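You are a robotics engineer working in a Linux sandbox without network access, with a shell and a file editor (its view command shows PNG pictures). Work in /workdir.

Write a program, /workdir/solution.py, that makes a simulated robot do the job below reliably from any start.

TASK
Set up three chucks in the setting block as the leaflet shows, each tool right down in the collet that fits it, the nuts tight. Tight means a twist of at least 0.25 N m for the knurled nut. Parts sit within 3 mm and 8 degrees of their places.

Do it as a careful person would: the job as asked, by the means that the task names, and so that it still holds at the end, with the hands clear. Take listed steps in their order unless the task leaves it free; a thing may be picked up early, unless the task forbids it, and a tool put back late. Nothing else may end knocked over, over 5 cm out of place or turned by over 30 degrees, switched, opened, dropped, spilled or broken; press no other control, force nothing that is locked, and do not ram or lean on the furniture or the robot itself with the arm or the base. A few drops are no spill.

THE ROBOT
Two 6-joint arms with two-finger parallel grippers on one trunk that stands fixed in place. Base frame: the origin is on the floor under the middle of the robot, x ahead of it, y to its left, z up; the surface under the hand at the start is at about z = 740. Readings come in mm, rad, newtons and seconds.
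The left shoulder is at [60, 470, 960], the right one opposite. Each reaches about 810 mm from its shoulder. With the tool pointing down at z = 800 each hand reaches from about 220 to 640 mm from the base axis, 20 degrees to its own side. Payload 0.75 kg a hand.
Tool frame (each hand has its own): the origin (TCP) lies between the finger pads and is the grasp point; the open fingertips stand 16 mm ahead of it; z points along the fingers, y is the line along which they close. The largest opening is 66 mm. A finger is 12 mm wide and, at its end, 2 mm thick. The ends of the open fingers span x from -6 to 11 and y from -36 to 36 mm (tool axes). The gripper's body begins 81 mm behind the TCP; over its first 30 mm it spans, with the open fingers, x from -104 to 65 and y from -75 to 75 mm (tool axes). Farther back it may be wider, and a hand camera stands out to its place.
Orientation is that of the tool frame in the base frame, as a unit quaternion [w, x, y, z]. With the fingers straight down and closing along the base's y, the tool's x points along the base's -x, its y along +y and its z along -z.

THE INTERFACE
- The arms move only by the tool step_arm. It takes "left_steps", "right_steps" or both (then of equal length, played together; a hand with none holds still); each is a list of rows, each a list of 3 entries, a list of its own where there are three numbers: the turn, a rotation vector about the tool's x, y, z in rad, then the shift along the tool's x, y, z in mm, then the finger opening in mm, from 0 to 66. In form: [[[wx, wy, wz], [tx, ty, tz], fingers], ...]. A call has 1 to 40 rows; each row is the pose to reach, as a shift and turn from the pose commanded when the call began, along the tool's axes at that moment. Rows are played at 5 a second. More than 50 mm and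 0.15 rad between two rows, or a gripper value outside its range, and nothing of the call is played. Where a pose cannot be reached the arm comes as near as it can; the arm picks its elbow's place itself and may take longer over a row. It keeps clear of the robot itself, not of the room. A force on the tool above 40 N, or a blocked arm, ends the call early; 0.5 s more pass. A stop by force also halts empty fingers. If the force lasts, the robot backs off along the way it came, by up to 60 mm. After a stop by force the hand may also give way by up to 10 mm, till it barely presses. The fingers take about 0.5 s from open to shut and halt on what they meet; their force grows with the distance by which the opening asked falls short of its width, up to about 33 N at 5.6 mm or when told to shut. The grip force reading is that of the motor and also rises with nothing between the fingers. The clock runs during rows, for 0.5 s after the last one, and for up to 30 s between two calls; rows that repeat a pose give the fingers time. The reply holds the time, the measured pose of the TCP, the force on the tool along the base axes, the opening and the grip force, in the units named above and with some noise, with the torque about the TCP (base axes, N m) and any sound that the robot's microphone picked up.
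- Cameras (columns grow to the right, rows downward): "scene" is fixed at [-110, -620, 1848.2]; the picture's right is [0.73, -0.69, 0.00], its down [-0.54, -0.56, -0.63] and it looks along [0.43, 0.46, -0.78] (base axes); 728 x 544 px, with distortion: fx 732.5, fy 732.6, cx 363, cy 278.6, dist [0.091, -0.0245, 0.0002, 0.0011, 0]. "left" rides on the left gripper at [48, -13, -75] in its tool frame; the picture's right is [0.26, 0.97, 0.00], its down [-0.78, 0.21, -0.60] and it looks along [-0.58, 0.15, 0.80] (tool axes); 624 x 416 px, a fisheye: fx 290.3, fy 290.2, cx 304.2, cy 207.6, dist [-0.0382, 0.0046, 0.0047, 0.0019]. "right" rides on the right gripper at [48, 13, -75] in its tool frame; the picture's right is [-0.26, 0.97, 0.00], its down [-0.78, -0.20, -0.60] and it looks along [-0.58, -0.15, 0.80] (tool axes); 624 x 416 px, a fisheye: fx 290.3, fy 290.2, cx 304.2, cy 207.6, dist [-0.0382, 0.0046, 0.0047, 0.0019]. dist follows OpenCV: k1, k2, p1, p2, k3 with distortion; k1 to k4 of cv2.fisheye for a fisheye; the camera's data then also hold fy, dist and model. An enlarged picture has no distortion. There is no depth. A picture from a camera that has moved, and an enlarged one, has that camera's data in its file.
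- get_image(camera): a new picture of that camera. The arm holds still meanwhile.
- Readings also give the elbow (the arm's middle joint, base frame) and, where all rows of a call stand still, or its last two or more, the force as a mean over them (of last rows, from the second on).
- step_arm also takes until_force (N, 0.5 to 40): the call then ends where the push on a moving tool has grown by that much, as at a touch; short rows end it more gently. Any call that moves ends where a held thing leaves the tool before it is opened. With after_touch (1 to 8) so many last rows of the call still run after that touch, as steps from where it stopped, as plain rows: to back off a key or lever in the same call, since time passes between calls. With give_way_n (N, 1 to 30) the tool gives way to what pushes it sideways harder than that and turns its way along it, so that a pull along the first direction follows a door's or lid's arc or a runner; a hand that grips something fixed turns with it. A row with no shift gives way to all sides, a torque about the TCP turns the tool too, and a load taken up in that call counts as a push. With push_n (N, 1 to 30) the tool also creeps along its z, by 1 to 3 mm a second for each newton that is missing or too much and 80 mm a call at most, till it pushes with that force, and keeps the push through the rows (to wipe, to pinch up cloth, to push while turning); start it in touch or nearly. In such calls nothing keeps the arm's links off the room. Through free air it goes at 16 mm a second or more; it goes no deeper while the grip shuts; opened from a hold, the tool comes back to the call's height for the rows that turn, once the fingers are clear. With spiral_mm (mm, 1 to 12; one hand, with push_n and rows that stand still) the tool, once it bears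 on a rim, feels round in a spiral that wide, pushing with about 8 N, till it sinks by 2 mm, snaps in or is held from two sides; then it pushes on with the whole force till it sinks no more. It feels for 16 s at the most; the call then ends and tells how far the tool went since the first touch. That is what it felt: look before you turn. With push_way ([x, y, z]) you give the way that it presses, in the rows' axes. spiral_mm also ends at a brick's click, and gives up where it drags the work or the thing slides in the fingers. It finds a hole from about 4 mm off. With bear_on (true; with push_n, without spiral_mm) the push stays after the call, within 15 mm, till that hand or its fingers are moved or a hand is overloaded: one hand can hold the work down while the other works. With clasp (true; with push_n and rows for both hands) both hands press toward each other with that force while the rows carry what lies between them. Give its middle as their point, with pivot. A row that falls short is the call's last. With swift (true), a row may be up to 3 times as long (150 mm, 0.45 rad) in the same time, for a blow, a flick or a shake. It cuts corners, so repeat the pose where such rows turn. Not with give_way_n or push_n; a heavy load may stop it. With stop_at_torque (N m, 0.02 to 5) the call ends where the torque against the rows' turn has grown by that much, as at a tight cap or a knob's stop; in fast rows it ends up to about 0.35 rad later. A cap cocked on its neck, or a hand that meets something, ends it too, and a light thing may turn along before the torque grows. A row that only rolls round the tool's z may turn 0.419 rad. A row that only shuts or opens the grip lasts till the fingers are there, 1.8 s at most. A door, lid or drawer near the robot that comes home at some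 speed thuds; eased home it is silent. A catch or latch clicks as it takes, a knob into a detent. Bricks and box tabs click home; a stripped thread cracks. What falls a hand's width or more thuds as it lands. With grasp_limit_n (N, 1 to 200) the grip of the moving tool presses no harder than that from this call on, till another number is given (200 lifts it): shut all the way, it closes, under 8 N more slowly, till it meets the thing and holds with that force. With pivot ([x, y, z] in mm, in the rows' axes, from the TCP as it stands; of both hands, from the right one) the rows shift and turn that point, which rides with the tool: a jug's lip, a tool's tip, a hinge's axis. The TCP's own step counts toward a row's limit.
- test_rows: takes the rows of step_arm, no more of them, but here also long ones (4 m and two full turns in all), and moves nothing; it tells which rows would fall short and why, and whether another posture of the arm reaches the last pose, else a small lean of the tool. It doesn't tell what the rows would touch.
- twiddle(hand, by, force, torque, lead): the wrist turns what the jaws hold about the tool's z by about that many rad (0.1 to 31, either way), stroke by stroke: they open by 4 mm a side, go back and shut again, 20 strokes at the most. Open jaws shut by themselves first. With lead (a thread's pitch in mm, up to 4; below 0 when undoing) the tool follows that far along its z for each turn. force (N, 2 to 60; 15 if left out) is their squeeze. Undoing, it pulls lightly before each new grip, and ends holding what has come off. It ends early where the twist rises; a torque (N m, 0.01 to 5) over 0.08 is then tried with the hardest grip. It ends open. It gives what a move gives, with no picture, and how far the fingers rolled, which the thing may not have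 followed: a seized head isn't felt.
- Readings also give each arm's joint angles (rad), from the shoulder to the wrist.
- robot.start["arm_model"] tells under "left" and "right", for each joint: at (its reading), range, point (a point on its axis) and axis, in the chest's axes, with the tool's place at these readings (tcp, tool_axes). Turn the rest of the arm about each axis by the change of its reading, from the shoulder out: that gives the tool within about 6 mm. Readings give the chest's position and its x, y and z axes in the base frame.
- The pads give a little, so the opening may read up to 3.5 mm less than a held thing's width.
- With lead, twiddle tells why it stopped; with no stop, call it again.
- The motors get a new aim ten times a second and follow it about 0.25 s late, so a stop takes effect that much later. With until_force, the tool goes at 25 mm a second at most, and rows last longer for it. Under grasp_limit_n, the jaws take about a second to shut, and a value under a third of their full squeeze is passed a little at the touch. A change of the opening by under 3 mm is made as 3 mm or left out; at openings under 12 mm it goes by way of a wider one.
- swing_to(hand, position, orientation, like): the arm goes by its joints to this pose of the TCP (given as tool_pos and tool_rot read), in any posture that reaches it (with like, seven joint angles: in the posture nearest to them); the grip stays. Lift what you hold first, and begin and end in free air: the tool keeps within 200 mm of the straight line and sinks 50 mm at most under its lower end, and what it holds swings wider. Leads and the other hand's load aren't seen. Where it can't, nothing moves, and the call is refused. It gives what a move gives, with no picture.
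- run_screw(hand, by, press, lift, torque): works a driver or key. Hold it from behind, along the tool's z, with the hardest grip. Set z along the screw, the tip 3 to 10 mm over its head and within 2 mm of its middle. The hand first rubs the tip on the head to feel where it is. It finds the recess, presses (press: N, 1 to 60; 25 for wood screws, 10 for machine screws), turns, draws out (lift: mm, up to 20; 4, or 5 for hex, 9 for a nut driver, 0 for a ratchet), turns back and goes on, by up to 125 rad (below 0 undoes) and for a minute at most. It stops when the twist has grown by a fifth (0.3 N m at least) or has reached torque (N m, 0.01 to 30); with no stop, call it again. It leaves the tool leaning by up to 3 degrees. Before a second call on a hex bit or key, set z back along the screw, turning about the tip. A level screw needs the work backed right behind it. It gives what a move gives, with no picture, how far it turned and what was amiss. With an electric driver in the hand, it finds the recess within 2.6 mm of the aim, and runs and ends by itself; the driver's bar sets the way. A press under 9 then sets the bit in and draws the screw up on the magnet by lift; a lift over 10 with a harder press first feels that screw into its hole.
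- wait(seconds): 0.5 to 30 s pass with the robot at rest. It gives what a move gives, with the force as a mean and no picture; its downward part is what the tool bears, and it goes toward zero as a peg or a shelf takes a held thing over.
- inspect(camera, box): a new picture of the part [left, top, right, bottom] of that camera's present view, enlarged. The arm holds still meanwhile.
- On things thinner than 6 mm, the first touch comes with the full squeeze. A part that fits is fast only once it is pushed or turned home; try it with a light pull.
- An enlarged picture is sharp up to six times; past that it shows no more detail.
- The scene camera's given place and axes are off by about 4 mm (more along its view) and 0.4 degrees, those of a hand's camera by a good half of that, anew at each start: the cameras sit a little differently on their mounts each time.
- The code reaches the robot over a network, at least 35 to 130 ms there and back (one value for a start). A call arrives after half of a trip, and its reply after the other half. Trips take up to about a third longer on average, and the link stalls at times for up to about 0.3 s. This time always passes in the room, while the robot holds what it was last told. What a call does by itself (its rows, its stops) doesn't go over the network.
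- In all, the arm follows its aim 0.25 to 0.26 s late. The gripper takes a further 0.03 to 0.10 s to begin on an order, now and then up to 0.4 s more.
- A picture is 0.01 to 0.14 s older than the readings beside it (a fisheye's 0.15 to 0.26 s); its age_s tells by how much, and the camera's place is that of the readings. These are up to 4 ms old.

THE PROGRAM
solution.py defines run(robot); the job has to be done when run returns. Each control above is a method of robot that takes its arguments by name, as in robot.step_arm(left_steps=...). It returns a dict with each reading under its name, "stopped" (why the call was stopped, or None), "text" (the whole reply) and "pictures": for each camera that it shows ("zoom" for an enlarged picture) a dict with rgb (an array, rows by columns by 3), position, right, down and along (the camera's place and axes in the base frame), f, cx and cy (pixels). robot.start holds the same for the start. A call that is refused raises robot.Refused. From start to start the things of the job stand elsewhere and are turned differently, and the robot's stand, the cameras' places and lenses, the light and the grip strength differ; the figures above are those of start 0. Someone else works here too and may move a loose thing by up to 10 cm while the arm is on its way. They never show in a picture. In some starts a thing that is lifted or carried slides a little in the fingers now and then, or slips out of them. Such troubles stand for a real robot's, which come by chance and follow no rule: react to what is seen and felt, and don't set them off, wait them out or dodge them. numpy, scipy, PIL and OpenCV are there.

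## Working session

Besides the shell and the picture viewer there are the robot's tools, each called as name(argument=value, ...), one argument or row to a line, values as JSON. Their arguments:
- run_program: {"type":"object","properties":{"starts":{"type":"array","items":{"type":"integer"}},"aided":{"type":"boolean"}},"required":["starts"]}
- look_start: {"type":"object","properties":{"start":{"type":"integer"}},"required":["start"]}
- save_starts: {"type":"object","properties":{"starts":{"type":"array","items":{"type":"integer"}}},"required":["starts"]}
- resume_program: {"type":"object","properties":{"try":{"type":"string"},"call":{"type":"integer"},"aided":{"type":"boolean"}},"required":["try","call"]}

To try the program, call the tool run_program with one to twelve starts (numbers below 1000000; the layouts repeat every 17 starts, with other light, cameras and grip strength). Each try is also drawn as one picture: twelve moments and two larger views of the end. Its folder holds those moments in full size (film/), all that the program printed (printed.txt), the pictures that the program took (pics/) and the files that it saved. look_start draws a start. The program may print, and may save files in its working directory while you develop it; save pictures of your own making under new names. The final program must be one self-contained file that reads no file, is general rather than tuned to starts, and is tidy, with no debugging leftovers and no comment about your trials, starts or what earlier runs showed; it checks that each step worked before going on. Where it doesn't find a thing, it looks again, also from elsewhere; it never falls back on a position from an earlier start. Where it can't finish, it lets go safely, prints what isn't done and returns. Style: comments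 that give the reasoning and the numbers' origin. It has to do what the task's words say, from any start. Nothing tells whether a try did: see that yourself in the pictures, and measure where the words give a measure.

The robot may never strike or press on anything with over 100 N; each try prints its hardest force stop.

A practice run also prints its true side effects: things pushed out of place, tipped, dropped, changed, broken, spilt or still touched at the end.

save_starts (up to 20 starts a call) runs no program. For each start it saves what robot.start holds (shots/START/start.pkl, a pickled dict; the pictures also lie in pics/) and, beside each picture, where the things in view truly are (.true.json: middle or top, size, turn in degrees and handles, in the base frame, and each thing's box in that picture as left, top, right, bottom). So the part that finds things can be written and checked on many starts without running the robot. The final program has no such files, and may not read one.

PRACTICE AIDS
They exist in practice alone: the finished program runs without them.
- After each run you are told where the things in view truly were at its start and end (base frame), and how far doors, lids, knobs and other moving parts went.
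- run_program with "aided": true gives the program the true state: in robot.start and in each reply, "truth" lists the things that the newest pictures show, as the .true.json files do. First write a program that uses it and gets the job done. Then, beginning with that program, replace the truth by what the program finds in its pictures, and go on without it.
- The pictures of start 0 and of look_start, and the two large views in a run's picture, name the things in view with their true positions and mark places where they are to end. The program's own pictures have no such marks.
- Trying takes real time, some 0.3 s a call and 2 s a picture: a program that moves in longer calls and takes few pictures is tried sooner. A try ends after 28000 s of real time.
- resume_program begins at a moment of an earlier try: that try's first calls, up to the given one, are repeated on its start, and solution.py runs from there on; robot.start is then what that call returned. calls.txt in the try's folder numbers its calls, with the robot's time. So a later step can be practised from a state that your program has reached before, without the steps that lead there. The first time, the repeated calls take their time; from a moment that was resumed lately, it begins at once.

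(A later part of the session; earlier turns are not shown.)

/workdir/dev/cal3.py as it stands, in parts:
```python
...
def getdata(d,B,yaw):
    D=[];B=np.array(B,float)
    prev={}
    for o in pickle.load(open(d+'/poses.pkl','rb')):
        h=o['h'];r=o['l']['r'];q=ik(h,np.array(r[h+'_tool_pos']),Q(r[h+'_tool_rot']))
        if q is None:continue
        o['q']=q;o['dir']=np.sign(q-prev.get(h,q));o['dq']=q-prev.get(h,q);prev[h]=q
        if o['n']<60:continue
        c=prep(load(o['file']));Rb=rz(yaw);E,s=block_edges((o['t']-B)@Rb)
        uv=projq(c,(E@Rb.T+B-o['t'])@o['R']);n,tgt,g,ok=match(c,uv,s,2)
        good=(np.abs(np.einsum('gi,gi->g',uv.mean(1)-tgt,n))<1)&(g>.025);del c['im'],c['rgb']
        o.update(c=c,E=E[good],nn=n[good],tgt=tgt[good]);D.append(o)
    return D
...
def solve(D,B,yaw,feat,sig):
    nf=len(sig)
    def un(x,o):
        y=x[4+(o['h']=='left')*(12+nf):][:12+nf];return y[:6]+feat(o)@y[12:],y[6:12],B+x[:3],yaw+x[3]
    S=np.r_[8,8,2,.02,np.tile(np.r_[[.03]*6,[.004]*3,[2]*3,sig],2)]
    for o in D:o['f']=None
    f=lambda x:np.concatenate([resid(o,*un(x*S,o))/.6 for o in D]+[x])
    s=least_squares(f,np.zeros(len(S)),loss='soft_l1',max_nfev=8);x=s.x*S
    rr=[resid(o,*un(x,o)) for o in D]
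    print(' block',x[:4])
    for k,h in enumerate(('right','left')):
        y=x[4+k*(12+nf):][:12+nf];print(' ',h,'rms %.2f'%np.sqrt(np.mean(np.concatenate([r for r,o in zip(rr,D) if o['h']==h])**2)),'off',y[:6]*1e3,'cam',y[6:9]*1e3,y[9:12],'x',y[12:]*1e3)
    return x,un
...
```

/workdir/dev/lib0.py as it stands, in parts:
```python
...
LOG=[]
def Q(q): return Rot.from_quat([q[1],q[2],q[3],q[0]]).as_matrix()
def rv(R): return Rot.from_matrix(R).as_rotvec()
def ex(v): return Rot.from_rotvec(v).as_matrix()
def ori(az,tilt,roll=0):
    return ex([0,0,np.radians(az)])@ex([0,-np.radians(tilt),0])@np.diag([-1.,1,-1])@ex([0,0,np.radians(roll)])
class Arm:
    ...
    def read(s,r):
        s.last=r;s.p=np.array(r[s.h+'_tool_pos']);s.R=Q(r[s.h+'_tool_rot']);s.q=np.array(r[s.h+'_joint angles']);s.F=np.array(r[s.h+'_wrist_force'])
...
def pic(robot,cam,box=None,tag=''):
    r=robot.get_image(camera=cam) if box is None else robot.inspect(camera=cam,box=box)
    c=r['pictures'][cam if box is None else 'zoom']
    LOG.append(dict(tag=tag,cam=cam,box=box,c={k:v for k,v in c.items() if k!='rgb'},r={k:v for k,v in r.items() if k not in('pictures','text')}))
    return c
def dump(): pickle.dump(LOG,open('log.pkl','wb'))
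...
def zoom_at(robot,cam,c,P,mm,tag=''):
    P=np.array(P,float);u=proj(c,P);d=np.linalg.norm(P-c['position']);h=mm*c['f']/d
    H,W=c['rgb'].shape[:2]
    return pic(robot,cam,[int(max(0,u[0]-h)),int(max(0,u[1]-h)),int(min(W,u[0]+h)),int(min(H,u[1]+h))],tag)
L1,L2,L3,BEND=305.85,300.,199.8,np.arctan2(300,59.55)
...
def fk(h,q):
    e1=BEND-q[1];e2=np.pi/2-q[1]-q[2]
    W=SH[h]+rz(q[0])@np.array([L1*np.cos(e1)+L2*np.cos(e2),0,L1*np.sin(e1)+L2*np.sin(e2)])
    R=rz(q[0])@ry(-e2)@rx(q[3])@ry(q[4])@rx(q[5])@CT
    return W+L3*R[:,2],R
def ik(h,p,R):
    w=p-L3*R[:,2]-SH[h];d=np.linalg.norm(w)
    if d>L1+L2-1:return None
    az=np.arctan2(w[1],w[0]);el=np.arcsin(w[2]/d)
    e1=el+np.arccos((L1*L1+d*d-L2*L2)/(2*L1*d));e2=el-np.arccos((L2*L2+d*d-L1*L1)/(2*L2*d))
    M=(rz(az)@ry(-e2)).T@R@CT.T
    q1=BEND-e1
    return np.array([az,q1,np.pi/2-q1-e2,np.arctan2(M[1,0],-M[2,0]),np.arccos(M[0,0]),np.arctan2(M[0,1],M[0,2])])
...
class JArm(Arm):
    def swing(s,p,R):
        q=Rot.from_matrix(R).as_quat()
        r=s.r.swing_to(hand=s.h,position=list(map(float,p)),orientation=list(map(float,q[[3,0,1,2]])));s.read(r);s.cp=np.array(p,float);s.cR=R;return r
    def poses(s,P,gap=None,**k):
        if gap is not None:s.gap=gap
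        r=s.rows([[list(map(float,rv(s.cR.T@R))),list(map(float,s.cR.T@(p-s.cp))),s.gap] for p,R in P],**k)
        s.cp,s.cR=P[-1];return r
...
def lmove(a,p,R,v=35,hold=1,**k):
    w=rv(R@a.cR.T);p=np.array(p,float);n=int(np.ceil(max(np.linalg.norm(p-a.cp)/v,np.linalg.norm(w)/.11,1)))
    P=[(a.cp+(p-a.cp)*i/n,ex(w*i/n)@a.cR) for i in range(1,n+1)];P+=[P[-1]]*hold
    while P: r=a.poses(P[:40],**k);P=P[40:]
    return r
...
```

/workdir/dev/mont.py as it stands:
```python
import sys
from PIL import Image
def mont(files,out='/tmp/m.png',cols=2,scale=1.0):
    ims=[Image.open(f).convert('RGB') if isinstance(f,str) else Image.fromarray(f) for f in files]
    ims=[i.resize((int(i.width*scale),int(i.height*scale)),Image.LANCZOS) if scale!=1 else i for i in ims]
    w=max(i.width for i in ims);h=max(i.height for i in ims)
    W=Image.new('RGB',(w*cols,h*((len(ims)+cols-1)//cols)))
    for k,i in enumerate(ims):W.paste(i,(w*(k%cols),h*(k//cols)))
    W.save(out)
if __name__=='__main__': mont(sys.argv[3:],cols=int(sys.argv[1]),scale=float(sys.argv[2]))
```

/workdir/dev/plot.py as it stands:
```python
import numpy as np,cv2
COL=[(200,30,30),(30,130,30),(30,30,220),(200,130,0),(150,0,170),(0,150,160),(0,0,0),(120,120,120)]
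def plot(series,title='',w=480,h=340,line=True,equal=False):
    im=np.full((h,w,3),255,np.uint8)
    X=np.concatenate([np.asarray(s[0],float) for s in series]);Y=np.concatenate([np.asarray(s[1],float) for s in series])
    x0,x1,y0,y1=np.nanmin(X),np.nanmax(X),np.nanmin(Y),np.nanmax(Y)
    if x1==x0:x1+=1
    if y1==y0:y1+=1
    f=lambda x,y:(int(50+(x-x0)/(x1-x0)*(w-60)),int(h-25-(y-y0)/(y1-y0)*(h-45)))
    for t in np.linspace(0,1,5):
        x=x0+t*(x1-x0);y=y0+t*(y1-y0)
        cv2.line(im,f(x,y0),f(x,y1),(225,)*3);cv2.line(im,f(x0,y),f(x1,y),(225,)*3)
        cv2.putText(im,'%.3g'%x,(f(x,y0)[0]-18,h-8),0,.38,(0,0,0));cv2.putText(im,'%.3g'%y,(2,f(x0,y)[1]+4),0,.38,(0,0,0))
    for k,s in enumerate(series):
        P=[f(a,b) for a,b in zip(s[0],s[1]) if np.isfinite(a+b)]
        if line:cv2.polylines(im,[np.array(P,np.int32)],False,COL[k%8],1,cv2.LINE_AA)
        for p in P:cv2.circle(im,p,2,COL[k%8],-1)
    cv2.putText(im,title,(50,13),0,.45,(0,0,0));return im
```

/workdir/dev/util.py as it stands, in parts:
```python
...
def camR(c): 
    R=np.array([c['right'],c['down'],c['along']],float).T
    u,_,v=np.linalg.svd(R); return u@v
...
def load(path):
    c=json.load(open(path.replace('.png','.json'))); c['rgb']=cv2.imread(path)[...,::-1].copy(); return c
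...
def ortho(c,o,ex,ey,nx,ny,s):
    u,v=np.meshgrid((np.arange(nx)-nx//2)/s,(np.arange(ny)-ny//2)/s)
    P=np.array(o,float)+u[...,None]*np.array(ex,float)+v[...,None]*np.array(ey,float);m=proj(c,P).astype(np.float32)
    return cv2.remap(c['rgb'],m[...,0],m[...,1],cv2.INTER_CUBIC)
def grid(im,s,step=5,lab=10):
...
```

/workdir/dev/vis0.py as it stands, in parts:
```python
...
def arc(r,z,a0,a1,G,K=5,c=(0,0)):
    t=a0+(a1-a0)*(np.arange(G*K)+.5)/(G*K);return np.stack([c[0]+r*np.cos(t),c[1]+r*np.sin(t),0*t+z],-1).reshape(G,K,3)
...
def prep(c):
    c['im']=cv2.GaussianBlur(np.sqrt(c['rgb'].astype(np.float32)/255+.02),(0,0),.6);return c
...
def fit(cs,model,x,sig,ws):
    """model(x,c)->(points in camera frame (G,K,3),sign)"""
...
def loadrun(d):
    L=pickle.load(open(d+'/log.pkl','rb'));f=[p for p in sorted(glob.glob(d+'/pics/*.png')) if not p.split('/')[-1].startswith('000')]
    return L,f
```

```bash
cd /workdir; python3 - <<'E'
import sys;sys.path.insert(0,'dev')
from vis0 import *
np.set_printoptions(precision=4,suppress=True,linewidth=200)
for h in('left','right'):
    A=[];T=[]
    for s in range(17):
        st=pickle.load(open(f'shots/{s}/start.pkl','rb'));c=st['pictures'][h];R=Q(st[h+'_tool_rot'])
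        A.append(R.T@camR(c));T.append(R.T@(c['position']-st[h+'_tool_pos']))
        if s<3:print({k:c[k] for k in('f','cx','cy','fy','dist')})
    print(np.mean(A,0),np.std(A,0).max(),np.mean(T,0),np.std(T,0))
print(pickle.load(open('runs/008_start6/log.pkl','rb'))[-1]['r'])
E
```

```text
{'f': 290.3, 'cx': 304.2, 'cy': 207.6, 'fy': 290.2, 'dist': array([-0.0382,  0.0046,  0.0047,  0.0019])}
{'f': 290.3, 'cx': 304.2, 'cy': 207.6, 'fy': 290.2, 'dist': array([-0.0382,  0.0046,  0.0047,  0.0019])}
{'f': 290.3, 'cx': 304.2, 'cy': 207.6, 'fy': 290.2, 'dist': array([-0.0382,  0.0046,  0.0047,  0.0019])}
[[ 0.2566 -0.7755 -0.5768]
 [ 0.9665  0.2061  0.1529]
 [ 0.0003 -0.5967  0.8025]] 0.0014574727151890107 [ 47.458  -12.7581 -75.5344] [0.4441 0.3086 0.1783]
{'f': 290.3, 'cx': 304.2, 'cy': 207.6, 'fy': 290.2, 'dist': array([-0.0382,  0.0046,  0.0047,  0.0019])}
{'f': 290.3, 'cx': 304.2, 'cy': 207.6, 'fy': 290.2, 'dist': array([-0.0382,  0.0046,  0.0047,  0.0019])}
{'f': 290.3, 'cx': 304.2, 'cy': 207.6, 'fy': 290.2, 'dist': array([-0.0382,  0.0046,  0.0047,  0.0019])}
[[-0.2562 -0.7756 -0.5769]
 [ 0.9666 -0.2056 -0.1529]
 [-0.     -0.5968  0.8024]] 0.0013954158863623103 [ 47.9116  12.7227 -74.8167] [0.6279 0.4819 0.1263]
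{'stopped': None, 'taken': '', 'truth': [{'name': 'chuck body', 'centre': [392.0, 222.0, 773.0], 'size': [42.0, 42.0, 66.0], 'yaw': -91.0, 'tilt': 0, 'foot_top_z': [740.0, 806.0]}, {'name': 'small collet', 'centre': [315.0, -17.0, 760.0], 'size': [32.0, 32.0, 40.0], 'yaw': -91.0, 'tilt': 0, 'foot_top_z': [740.0, 780.0]}, {'name': 'edge finder', 'centre': [532.0, -220.0, 790.0], 'size': [13.0, 13.0, 88.0], 'yaw': -92.0, 'tilt': 0, 'foot_top_z': [746.0, 834.0]}, {'name': 'chuck body', 'centre': [620.0, -104.0, 773.0], 'size': [42.0, 42.0, 66.0], 'yaw': -65.0, 'tilt': 0, 'foot_top_z': [740.0, 806.0]}, {'name': 'medium collet', 'centre': [329.0, 128.0, 760.0], 'size': [32.0, 32.0, 40.0], 'yaw': 48.0, 'tilt': 0, 'foot_top_z': [740.0, 780.0]}, {'name': 'reamer', 'centre': [477.0, -218.0, 794.0], 'size': [14.0, 14.0, 96.0], 'yaw': -92.0, 'tilt': 0, 'foot_top_z': [746.0, 842.0]}, {'name': 'chuck body', 'centre': [631.0, 70.0, 760.0], 'size': [42.0, 42.0, 66.0], 'yaw': 26.0, 'tilt': 74, 'foot_top_z': [724.0, 796.0]}, {'name': 'large collet', 'centre': [486.0, 62.0, 760.0], 'size': [32.0, 32.0, 40.0], 'yaw': -178.0, 'tilt': 0, 'foot_top_z': [740.0, 780.0]}, {'name': 'test bar', 'centre': [587.0, -222.0, 788.0], 'size': [20.0, 20.0, 84.0], 'yaw': -92.0, 'tilt': 0, 'foot_top_z': [746.0, 830.0]}, {'name': 'knurled nut', 'centre': [383.0, -84.0, 752.0], 'size': [50.0, 50.0, 24.0], 'yaw': 25.0, 'tilt': 0, 'foot_top_z': [740.0, 764.0]}, {'name': 'knurled nut', 'centre': [360.0, -210.0, 752.0], 'size': [50.0, 50.0, 24.0], 'yaw': 176.0, 'tilt': 0, 'foot_top_z': [740.0, 764.0]}, {'name': 'knurled nut', 'centre': [360.0, -304.0, 752.0], 'size': [50.0, 50.0, 24.0], 'yaw': -7.0, 'tilt': 0, 'foot_top_z': [740.0, 764.0]}, {'name': 'chuck block', 'centre': [549.0, 166.0, 755.0], 'size': [60.0, 200.0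, 30.0], 'yaw': -91.0, 'tilt': 0, 'foot_top_z': [740.0, 770.0]}, {'name': 'leaflet', 'centre': [781.0, -92.0, 873.0], 'size': [420.0, 193.0, 265.0], 'yaw': -94.0, 'tilt': 0, 'foot_top_z': [740.0, 1005.0]}, {'name': 'tool block', 'centre': [532.0, -220.0, 757.0], 'size': [48.0, 160.0, 34.0], 'yaw': -92.0, 'tilt': 0, 'foot_top_z': [740.0, 774.0]}, {'name': 'locking pin', 'centre': [400.0, 316.0, 764.0], 'size': [108.0, 14.0, 14.0], 'yaw': -90.0, 'tilt': 0, 'foot_top_z': [757.0, 771.0]}]}
```

```bash
cd /workdir; python3 - <<'E'
s=open('dev/cal3.py').read()
s=s.replace("r=o['l']['r'];q=ik(h,np.array(r[h+'_tool_pos']),Q(r[h+'_tool_rot']))","Rs=Q(st[h+'_tool_rot']);c0=st['pictures'][h];MR=Rs.T@camR(c0);Mt=Rs.T@(c0['position']-st[h+'_tool_pos']);Rt=o['R0']@MR.T;q=ik(h,o['t0']-Rt@Mt,Rt)")
s=s.replace("    prev={}\n","    prev={};st=pickle.load(open('shots/%d/start.pkl'%int(d.split('start')[1]),'rb'))\n")
open('dev/cal3.py','w').write(s)
E
time python3 dev/cal3.py
```

```text
runs/008_start13 79
 block [  6.07 -16.25  -0.04  -0.02]
  right rms 0.40 off [-18.56  -5.96  13.04  -3.65 -11.08 -43.18] cam [-1.32  0.45 -0.91] [1.24 1.78 2.84] x []
  left rms 9.21 off [-17.66   5.81 -10.01 -12.11 -71.88  32.33] cam [0.97 0.29 0.97] [-0.15 -0.17  0.65] x []
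 block [  5.01 -14.49  -0.12  -0.02]
  right rms 0.42 off [-15.4   -4.22  11.57  -3.96 -11.11 -41.38] cam [-1.16  0.51 -0.85] [1.36 2.13 2.67] x [-0.27  0.07 -0.3   0.    0.72]
  left rms 9.33 off [-15.26   3.68  -6.94 -11.48 -67.61  34.67] cam [-0.16  0.08  0.92] [-0.38  0.02  0.47] x [ 4.18 -7.37 -0.08 -4.5  -1.8 ]
 block [-2.07 -7.06  0.03 -0.01]
  right rms 0.72 off [  1.6    8.03   3.75  -4.69  -5.29 -38.43] cam [-0.16  0.26 -0.69] [0.14 0.48 0.72] x [-7.83 -1.94 -5.53 -5.64  0.09 -0.03  0.12  0.2  -0.46  0.71 -0.58]
  left rms 9.02 off [-15.11   2.85  -0.03  -8.76 -58.7   10.59] cam [ 0.23 -0.01  0.24] [-0.02 -0.15 -0.37] x [ 1.68 -2.04  6.57 -9.75 -0.3   0.49 -0.25  0.66  1.38  2.36 -1.49]
 block [-2.35 -6.78  0.05 -0.01]
  right rms 0.71 off [  1.99   8.43   3.38  -4.89  -5.61 -37.98] cam [-0.09  0.26 -0.67] [0.12 0.44 0.69] x [-7.48 -1.75 -3.11 -5.79  0.03 -2.16 -0.28  0.04 -0.15  0.18  0.25 -0.5   0.7  -0.37]
  left rms 9.01 off [-15.29   3.09  -0.7   -8.3  -58.5    9.74] cam [ 0.22 -0.01  0.22] [-0.03 -0.15 -0.35] x [  2.11  -2.46   6.82 -10.23  -0.28  -0.35   1.48  -0.32   0.53  -0.4    0.7    1.28   2.36  -1.45]
runs/008_start6 84
 block [-0.16 -6.25 -0.6  -0.01]
  right rms 0.72 off [ -7.37   2.1    0.07  25.37 -15.57  29.03] cam [-3.55  2.92  2.58] [0.82 0.66 5.37] x []
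  left rms 0.49 off [ 7.51  2.95 -0.88 -0.94  0.56 45.43] cam [0.49 2.99 2.98] [ 1.02  1.32 -0.45] x []
 block [-0.08 -7.13 -0.43 -0.01]
  right rms 0.88 off [ -8.56  -2.92   3.29  25.95 -16.6   28.36] cam [-0.57  2.58  2.33] [0.72 1.49 4.93] x [  2.7   -2.38  -1.48   5.8  -15.02]
  left rms 0.48 off [ 6.67  4.93  0.21 -0.96  0.18 44.13] cam [-1.05  2.68  2.72] [1.02 1.2  0.19] x [-1.15 -3.47  2.83  2.73  4.37]
 block [-0.06 -6.95 -0.42 -0.01]
  right rms 0.70 off [ -8.11  -2.59   1.53  25.57 -16.08  28.75] cam [0.32 2.86 2.52] [0.88 0.89 5.07] x [ 2.32 -0.52 -2.53  0.92 -7.77 -0.48  0.18  0.05 -0.08 -1.38 -1.17]
  left rms 0.48 off [ 7.16  3.23  2.16 -1.09  0.   44.59] cam [-1.01  2.67  2.75] [0.91 1.15 0.35] x [-0.5  -4.74  3.66  2.82  2.95  0.33 -0.01  0.03  0.46  0.13  0.65]
 block [-0.1  -7.01 -0.25 -0.01]
  right rms 0.66 off [ -8.23  -1.76   2.1   25.86 -15.83  28.08] cam [-0.12  2.54  2.21] [1.12 1.03 5.04] x [ 2.02 -2.01 -5.08  1.21 -1.53  1.3  -0.12 -1.34 -0.28  0.09 -0.19 -0.09 -1.43 -1.19]
  left rms 0.49 off [ 6.93  2.91  1.95 -0.9   0.26 43.45] cam [-0.92  2.57  2.63] [0.97 1.09 0.38] x [-0.34 -4.9   2.08  2.94 -1.22  0.72 -0.03  1.25  0.27  0.06  0.1   0.32  0.13  0.43]
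real	0m36.134s
user	0m41.404s
sys	0m0.284s
```

```bash
cd /workdir; python3 - <<'E'
s=open('dev/cal3.py').read()
s=s.replace("s=least_squares(f,np.zeros(len(S)),loss='soft_l1',max_nfev=8);x=s.x*S","""x=np.zeros(len(S))
    for sc in(50,20,8,4,2,2,2,2):
        r=f(x);J=np.stack([(f(x+1e-4*e)-r)/1e-4 for e in np.eye(len(S))],1);w=1/(1+(r/sc)**2);w[-len(S):]=1
        x=x-np.linalg.solve((J.T*w)@J,(J.T*w)@r)
    x=x*S""")
s=s.replace("np.sqrt(np.mean(np.concatenate([r for r,o in zip(rr,D) if o['h']==h])**2))","np.sqrt(np.mean(np.concatenate([r for r,o in zip(rr,D) if o['h']==h and np.abs(r).mean()<3])**2)),'out',sum(np.abs(r).mean()>3 for r,o in zip(rr,D) if o['h']==h)")
open('dev/cal3.py','w').write(s)
E
time python3 dev/cal3.py
```

```text
runs/008_start13 79
 block [  5.35 -14.92   0.77  -0.02]
  right rms 0.38 out 0 off [-15.81  -6.67  13.15  -4.06 -11.41 -44.17] cam [-1.04 -1.12 -2.2 ] [1.63 2.29 3.1 ] x []
  left rms 0.80 out 2 off [-14.81  -0.2   -4.42 -11.15 -71.28  31.01] cam [ 4.87 -1.43 -0.38] [ 0.05 -0.76  3.94] x []
 block [  4.85 -14.71   0.59  -0.02]
  right rms 0.37 out 0 off [-15.16  -8.56  16.23  -3.98 -11.55 -43.65] cam [ 0.21 -1.13 -2.19] [1.66 2.48 3.02] x [ 1.39 -4.18 -0.75  0.19  3.64]
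  left rms 0.75 out 2 off [-14.43   8.83  -6.69 -12.14 -68.97  32.25] cam [-0.48 -0.78  0.26] [-0.52 -0.45  2.45] x [-3.42 -0.67  3.08 -4.79  6.57]
 block [  4.95 -14.8    0.48  -0.02]
  right rms 0.37 out 0 off [-15.34  -8.67  16.08  -3.98 -11.68 -43.74] cam [ 0.33 -1.07 -2.15] [1.65 2.47 3.06] x [ 1.51 -3.74 -0.77  0.21  3.59 -0.01 -0.02 -0.03 -0.1  -0.1   0.09]
  left rms 0.76 out 2 off [-14.18   9.36  -5.8  -12.43 -69.12  32.58] cam [ 0.15 -0.96  0.15] [-0.57 -0.23  2.48] x [-3.55 -2.26  2.43 -5.24  6.36  0.01  0.36  0.14 -0.24 -0.14  0.03]
 block [  4.   -13.51   0.34  -0.02]
  right rms 0.37 out 0 off [-12.95  -7.57  16.    -3.96 -11.69 -43.41] cam [-0.03 -1.07 -2.15] [1.69 2.51 3.14] x [ 1.03 -4.34 -1.07  0.28 -5.52  0.42  0.12  1.02  0.   -0.01 -0.03 -0.1  -0.08  0.06]
  left rms 0.81 out 1 off [-14.29  11.53  -6.9  -11.83 -68.19  29.76] cam [ 0.06 -1.97 -0.81] [-0.02  0.15  1.02] x [ -4.    -1.26   4.43 -12.64  41.36  -1.36   2.79  -3.31  -0.    -0.33  -0.7   -0.18  -0.18  -0.76]
runs/008_start6 84
 block [-1.44 -7.93  0.   -0.01]
  right rms 0.57 out 0 off [ -7.77  -0.08   1.96  25.21 -13.78  29.32] cam [-4.26  1.81  1.7 ] [ 1.16 -0.09  4.75] x []
  left rms 0.47 out 0 off [ 4.88  3.18 -1.67 -1.12  0.69 44.65] cam [1.16 3.58 3.52] [ 0.57  1.97 -0.74] x []
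 block [-1.43 -8.67 -0.83 -0.01]
  right rms 0.56 out 0 off [ -8.66  -1.46   4.35  25.25 -14.27  29.94] cam [-2.67  1.88  1.79] [ 1.05 -0.01  4.78] x [  1.48  -2.34  -0.92   0.2  -23.08]
  left rms 0.46 out 0 off [ 3.99  6.21  0.19 -1.1   0.05 44.81] cam [-1.36  3.04  3.07] [ 0.79  1.13 -0.07] x [-1.69 -4.19  2.98  2.58  4.25]
 block [-1.35 -8.47 -0.57 -0.01]
  right rms 0.54 out 0 off [ -8.63  -2.82   3.12  25.39 -14.43  29.6 ] cam [-1.25  2.41  2.2 ] [0.98 0.26 4.92] x [  2.13  -0.18  -1.46  -0.01 -17.35  -0.13  -0.06  -0.05  -0.42  -0.42  -1.32]
  left rms 0.46 out 0 off [ 4.36  4.79  2.14 -1.17  0.   44.94] cam [-1.42  3.27  3.28] [ 0.66  1.17 -0.05] x [-1.22 -5.99  3.47  2.58  0.07  0.22 -0.05 -0.02  0.42  0.07  0.59]
 block [-1.12 -8.38 -0.68 -0.01]
  right rms 0.54 out 0 off [ -8.77  -2.31   2.49  25.43 -14.72  29.22] cam [-1.04  2.39  2.16] [1.04 0.34 5.07] x [ 1.93  0.56 -2.11  1.26 -4.31  0.38 -0.35 -1.13 -0.13 -0.04 -0.07 -0.44 -0.46 -1.4 ]
  left rms 0.46 out 0 off [ 4.66  4.76  2.84 -1.16 -0.27 44.89] cam [-1.72  3.24  3.26] [0.64 1.2  0.08] x [ -1.21  -6.72   3.25   3.18 -35.24   0.46  -0.     3.59   0.24  -0.02  -0.01   0.45   0.09   0.95]
real	0m40.995s
user	0m47.205s
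sys	0m0.268s
```

```bash
cd /workdir
cat dev/lib0.py > solution.py; cat >> solution.py <<'E'
def run(robot):
    A={h:JArm(robot,h) for h in('left','right')}
    park={'left':([130,230,1080],ori(-60,0)),'right':([130,-230,1080],ori(60,0))}
    for h in A:
        A[h].swing(A[h].p+[0,0,20],ori(0,0))
    lmove(A['left'],*park['left'])
    c=robot.start['pictures']['scene'];a=A['right']
    p=np.array([560,-130,960.]);v=c['position']-p;v/=np.linalg.norm(v)
    z=np.array([1,.3,-.6]);z-=v*(z@v);z/=np.linalg.norm(z)
    for k,gap in((0,66),(1,66),(1,20),(2,66)):
        if k==0: y=-v;x=np.cross(y,z)
        if k==1: x=-v;y=np.cross(z,x)
        if k==2: x=v;y=np.cross(z,x)
        R=np.stack([x,y,z],1);print(ik('right',p,R))
        lmove(a,p,R,hold=4,gap=gap)
        zoom_at(robot,'scene',c,p-z*80,125,'g');LOG[-1]['pose']=(a.p,a.R)
        zoom_at(robot,'scene',c,p-z*20,55,'g');LOG[-1]['pose']=(a.p,a.R)
    lmove(a,[480,-150,960],ori(30,40))
    for g in(66,42,13):
        lmove(a,a.cp,a.cR,hold=4,gap=g);pic(robot,'right',None,'f')
    dump()
E
```

```text
(no output)
```

run_program(
  starts=[13],
)

```text
start 13: the program ran to its end; ended at 32 s after 22 calls; force stops 0; side effects: none; picture: runs/009_start13/film.png
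truly, at the start (base frame, mm): chuck body middle [363.0, 193.0, 773.0], turned -77.0 degrees; small collet middle [525.0, 115.0, 760.0], turned -9.0 degrees; edge finder middle [538.0, -233.0, 790.0], turned -102.0 degrees; chuck body middle [570.0, 275.0, 773.0], turned 43.0 degrees; medium collet middle [315.0, 21.0, 760.0], turned 101.0 degrees; reamer middle [484.0, -221.0, 794.0], turned -102.0 degrees; chuck body middle [616.0, -40.0, 773.0], turned 153.0 degrees; large collet middle [393.0, 64.0, 760.0], turned 2.0 degrees; test bar middle [592.0, -244.0, 788.0], turned -102.0 degrees; knurled nut middle [395.0, -4.0, 752.0], turned -82.0 degrees; knurled nut middle [366.0, -98.0, 752.0], turned -113.0 degrees; knurled nut middle [374.0, -230.0, 752.0], turned 89.0 degrees; locking pin middle [400.0, 366.0, 764.0], turned -90.0 degrees; pin rest middle [400.0, 355.0, 752.0], turned -90.0 degrees; chuck block middle [525.0, 182.0, 755.0], turned -90.0 degrees; letter t type middle [367.0, 481.0, 767.0], turned -90.0 degrees
truly, at the end (base frame, mm): chuck body middle [363.0, 193.0, 773.0], turned -77.0 degrees; small collet middle [525.0, 115.0, 760.0], turned -9.0 degrees; edge finder middle [538.0, -233.0, 790.0], turned -102.0 degrees; chuck body middle [570.0, 275.0, 773.0], turned 43.0 degrees; medium collet middle [315.0, 21.0, 760.0], turned 101.0 degrees; reamer middle [484.0, -221.0, 794.0], turned -102.0 degrees; chuck body middle [616.0, -40.0, 773.0], turned 153.0 degrees; large collet middle [393.0, 64.0, 760.0], turned 2.0 degrees; test bar middle [592.0, -244.0, 788.0], turned -102.0 degrees; knurled nut middle [395.0, -4.0, 752.0], turned -82.0 degrees; knurled nut middle [366.0, -98.0, 752.0], turned -113.0 degrees; knurled nut middle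 [374.0, -230.0, 752.0], turned 89.0 degrees; tool block middle [538.0, -233.0, 757.0], turned -102.0 degrees; locator screw middle [458.0, -375.0, 767.0], turned -90.0 degrees; screw block middle [458.0, -375.0, 754.0], turned -90.0 degrees; hub blank middle [560.0, -410.0, 754.0], turned -90.0 degrees
[ 0.9  0.9  1.  -1.5  1.4  1.4]
[ 0.9  0.9  1.  -1.5  1.4  2.9]
[ 0.9  0.9  1.  -1.5  1.4  2.9]
[ 0.9  0.9  1.  -1.5  1.4 -0.2]
```

```bash
cd /workdir; rm /tmp/m.png; python3 - <<'E'
import sys;sys.path.insert(0,'dev')
from vis0 import *
L,f=loadrun('runs/009_start13');o=[]
dq=np.array([-15.8,-6.7,13.2,-4,-11.4,-44])*1e-3
for i in(0,2,4,6):
    c=load(f[i]);p,R=L[i]['pose'];q=ik('right',p,R);p,R=fk('right',q+dq)
    c['rgb']=(255*(c['rgb']/255.)**.55).astype(np.uint8)
    o.append(grid(ortho(c,p-R[:,2]*70,R[:,0 if i==0 else 1],R[:,2],800,720,3.3),3.3,10,10))
mont(o)
E
```

```text
(no output)
```

View /tmp/m.png

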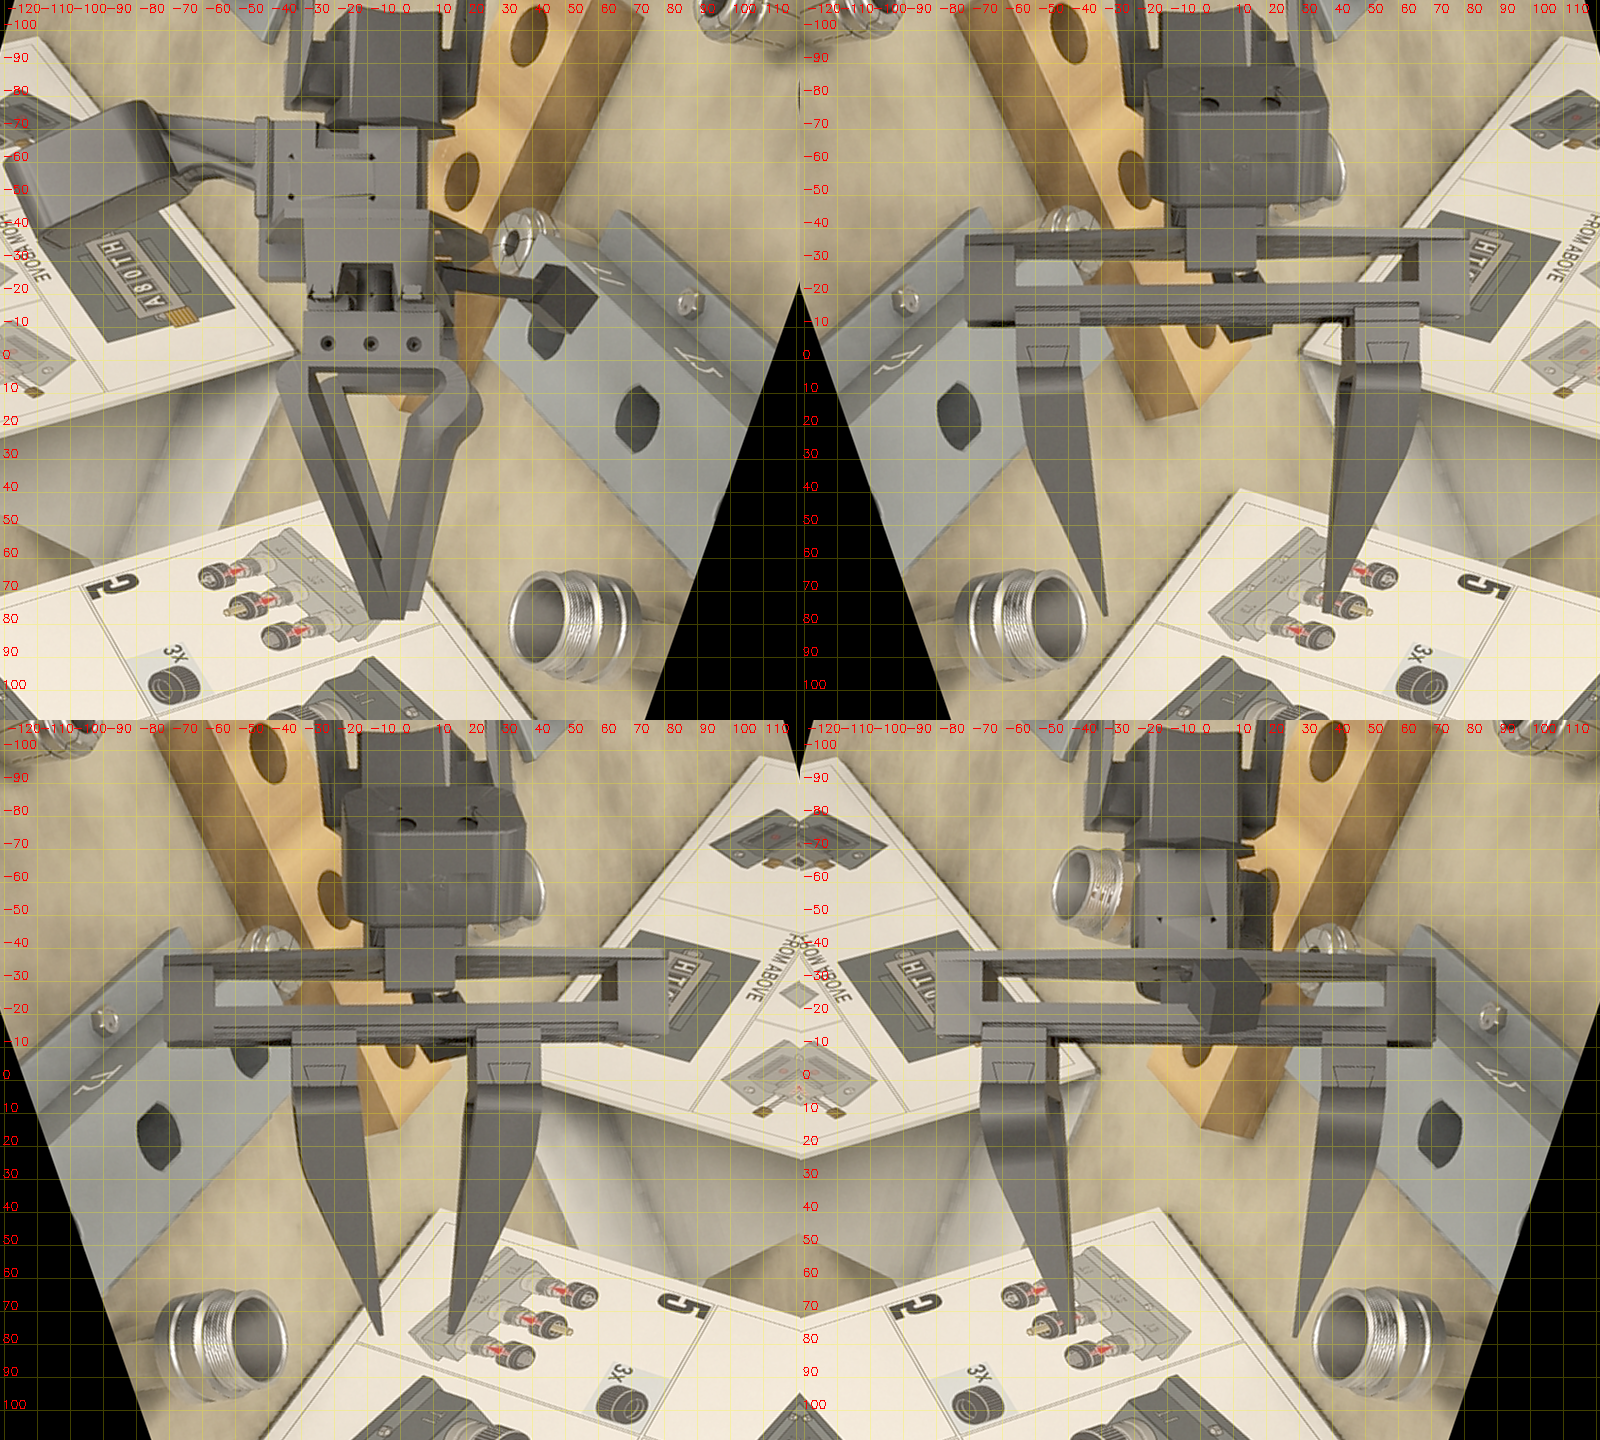

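```bash
cd /workdir; cat > dev/prof.py <<'E'
import sys;sys.path.insert(0,'dev')
from vis0 import *
np.set_printoptions(precision=2,suppress=True,linewidth=200)
def circles(o,eye,C,R=np.eye(3)):
    a=np.arctan2(*((eye-o)@R)[1::-1]);E=[]
    for r,z,k in C:
        E.append(arc(r,z,a-k*np.pi,a+k*np.pi,int(24*k)) if k>0 else arc(r,z,a+np.pi+k*np.pi,a+np.pi-k*np.pi,int(-24*k)))
    return np.concatenate(E)@R.T+o
def view(d,name,idx,top,C,sc=9,h=90,w=60):
    L,f=loadrun(d);f=f[1:];i=[k for k,l in enumerate(L) if l['tag']==name][idx];c=prep(load(f[i]));eye=np.array(c['position']);t=L[i]['t']
    z0=t['foot_top_z'][0]
    def model(x,c):
        E=circles(np.r_[x[:2],z0],eye,top);return (E-eye)@camR(c),np.zeros(len(E))
    x,inf=max((fit([c],model,[t['centre'][0]+i,t['centre'][1]+j],[10,10],[8,5,3,2]) for i in range(-12,13,2) for j in range(-20,21,3)),key=lambda z:z[1]['n']-z[1]['rms'])
    o=np.r_[x,z0];v=o+[0,0,t['size'][2]/2]-eye;D=np.linalg.norm(v);v/=D;ex_=np.cross(v,[0,0,1]);ex_/=np.linalg.norm(ex_);ey=np.cross(v,ex_)
    print(name,x-t['centre'][:2],inf['n'],inf['seen'],'elev',np.degrees(np.arcsin(-v[2])))
    c2=dict(c);c2['rgb']=(255*(c['rgb']/255.)**(.5 if 'nut' in name or 'bar' in name else 1)).astype(np.uint8)
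    mid=o+[0,0,t['size'][2]/2];im=ortho(c2,mid,ex_,ey,w*sc,h*sc,sc)
    def pp(P):
        q=P-eye;q=q*(D/(q@v))[...,None];return np.stack([q@ex_*sc+w*sc//2,q@ey*sc+h*sc//2],-1)
    for u in pp(circles(o,eye,C+top))[::2]:cv2.polylines(im,[(u*16).astype(np.int32)],False,(255,0,0),1,cv2.LINE_AA,4)
    return im
if __name__=='__main__':
    d='runs/008_start6'
    o=[view(d,'chuck body',1,[(19,66,1)],[(16,66,1),(21,51.5,.5),(21,44,.45),(21,38,.45),(21,30,.45),(12.5,0,.5)]),
    view(d,'large collet',0,[(8,39.3,1)],[(12.5,39,1),(12.5,34,.5),(16,33,.7),(16,28,.5),(15.5,25,.5),(11.5,0,.5)]),
    view(d,'knurled nut',0,[(14.5,24,1)],[(24,20,.8),(25,19,.5),(25,0,.5)])]
    mont(o,cols=3)
E
python3 dev/prof.py
```

```text
chuck body [3.27 9.46] 23 24 elev 38.18230876901611
large collet [0.54 8.62] 19 24 elev 35.9137814132957
knurled nut [1.47 7.15] 19 24 elev 42.590753430837054
```

View /tmp/m.png

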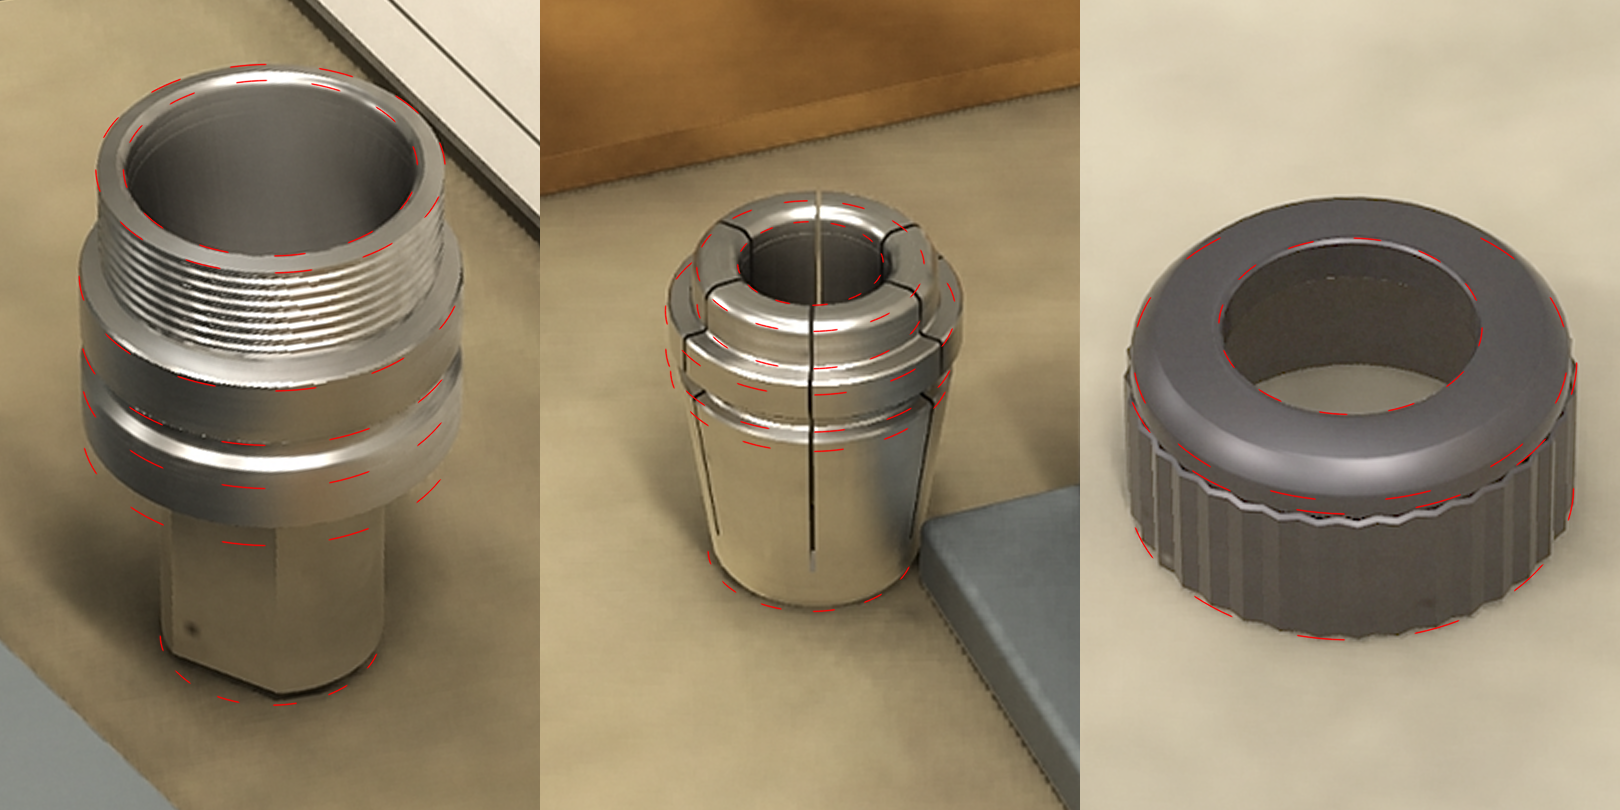

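```bash
cd /workdir; cat > dev/sag.py <<'E'
import sys;sys.path.insert(0,'dev')
from vis0 import *
from lib0 import BEND
from plot import plot
np.set_printoptions(precision=1,suppress=True,linewidth=200)
S=[[] for _ in range(6)]
for d in('runs/008_start13','runs/008_start6'):
  st=pickle.load(open('shots/%d/start.pkl'%int(d.split('start')[1]),'rb'))
  for h in('left','right'):
    X=[];prev=None
    for o in pickle.load(open(d+'/poses.pkl','rb')):
        if o['h']!=h:continue
        Rs=Q(st[h+'_tool_rot']);c0=st['pictures'][h];MR=Rs.T@camR(c0);Mt=Rs.T@(c0['position']-st[h+'_tool_pos']);Rt=o['R0']@MR.T;q=ik(h,o['t0']-Rt@Mt,Rt);qc=o['l']['qc']
        if prev is not None and q is not None:
            p1,R1=fk(h,qc);p0,R0=fk(h,prev);qq=ik(h,p1+(p0-p1)*.2,ex(rv(R0@R1.T)*.2)@R1)
            if qq is not None:
                e1=BEND-q[1];e2=np.pi/2-q[1]-q[2];hz=R1[:2,2]@[np.cos(q[0]),np.sin(q[0])]
                X.append((q-qc,qc-qq,np.cos(e1),np.cos(e2),hz))
        prev=qc
    E=np.array([x[0] for x in X])*1e3;Dq=np.array([x[1] for x in X]);G=np.array([x[2:] for x in X])
    for j in range(6):
        ok=np.abs(Dq[:,j])>.012;A=np.c_[np.ones(len(G)),np.sign(Dq[:,j])]
        if j==1:A=np.c_[A,G[:,0]*306+G[:,1]*300+G[:,2]*100-500]/[1,1,100]
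        if j in(2,4):A=np.c_[A,G[:,2]-.5]
        x=np.linalg.lstsq(A[ok],E[ok,j],rcond=None)[0];print(d[-7:],h,j,x,'sd %.1f'%np.std(E[ok,j]-A[ok]@x),ok.sum())
        S[j].append((Dq[:,j].clip(-.08,.08),E[:,j]))
mont([plot(s,'joint %d'%j,line=False) for j,s in enumerate(S)],cols=3)
E
python3 dev/sag.py
```

```text
start13 left 0 [ 47.9 -18.3] sd 177.2 32
start13 left 1 [134.7 -92.9  60.4] sd 132.1 33
start13 left 2 [-118.6   16.9 -456.5] sd 191.5 35
start13 left 3 [-228.3  -13.5] sd 632.6 33
start13 left 4 [-19.8 -24.8 -32.2] sd 215.0 37
start13 left 5 [284.  -80.9] sd 820.1 37
start13 right 0 [-3.9 -0.9] sd 3.0 42
start13 right 1 [  8.9 -10.6   1. ] sd 5.0 40
start13 right 2 [ 19.3  -8.8 -24. ] sd 8.1 39
start13 right 3 [ 4.4 -2.2] sd 6.4 40
start13 right 4 [ 0.2 -2.9 10.1] sd 6.2 44
start13 right 5 [-3.1 -4.9] sd 7.7 43
_start6 left 0 [ 0.1 -2.8] sd 2.8 38
_start6 left 1 [ 20.7 -10.8   6.2] sd 3.8 38
_start6 left 2 [ 4.  -9.  11.2] sd 6.7 40
_start6 left 3 [ 2.7 -5.7] sd 9.6 40
_start6 left 4 [ 4.3 -3.4  1.9] sd 5.1 41
_start6 left 5 [ 0.1 -5.6] sd 9.8 42
_start6 right 0 [  7.5 -30.7] sd 109.4 40
_start6 right 1 [ 42.1 -45.8 148.2] sd 164.9 38
_start6 right 2 [ -46.2   68.9 -359.5] sd 292.9 38
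_start6 right 3 [-28.   25.5] sd 267.8 39
_start6 right 4 [-24.7 -28.  -98.2] sd 210.1 41
_start6 right 5 [ 83.5 -78.8] sd 424.0 41
```

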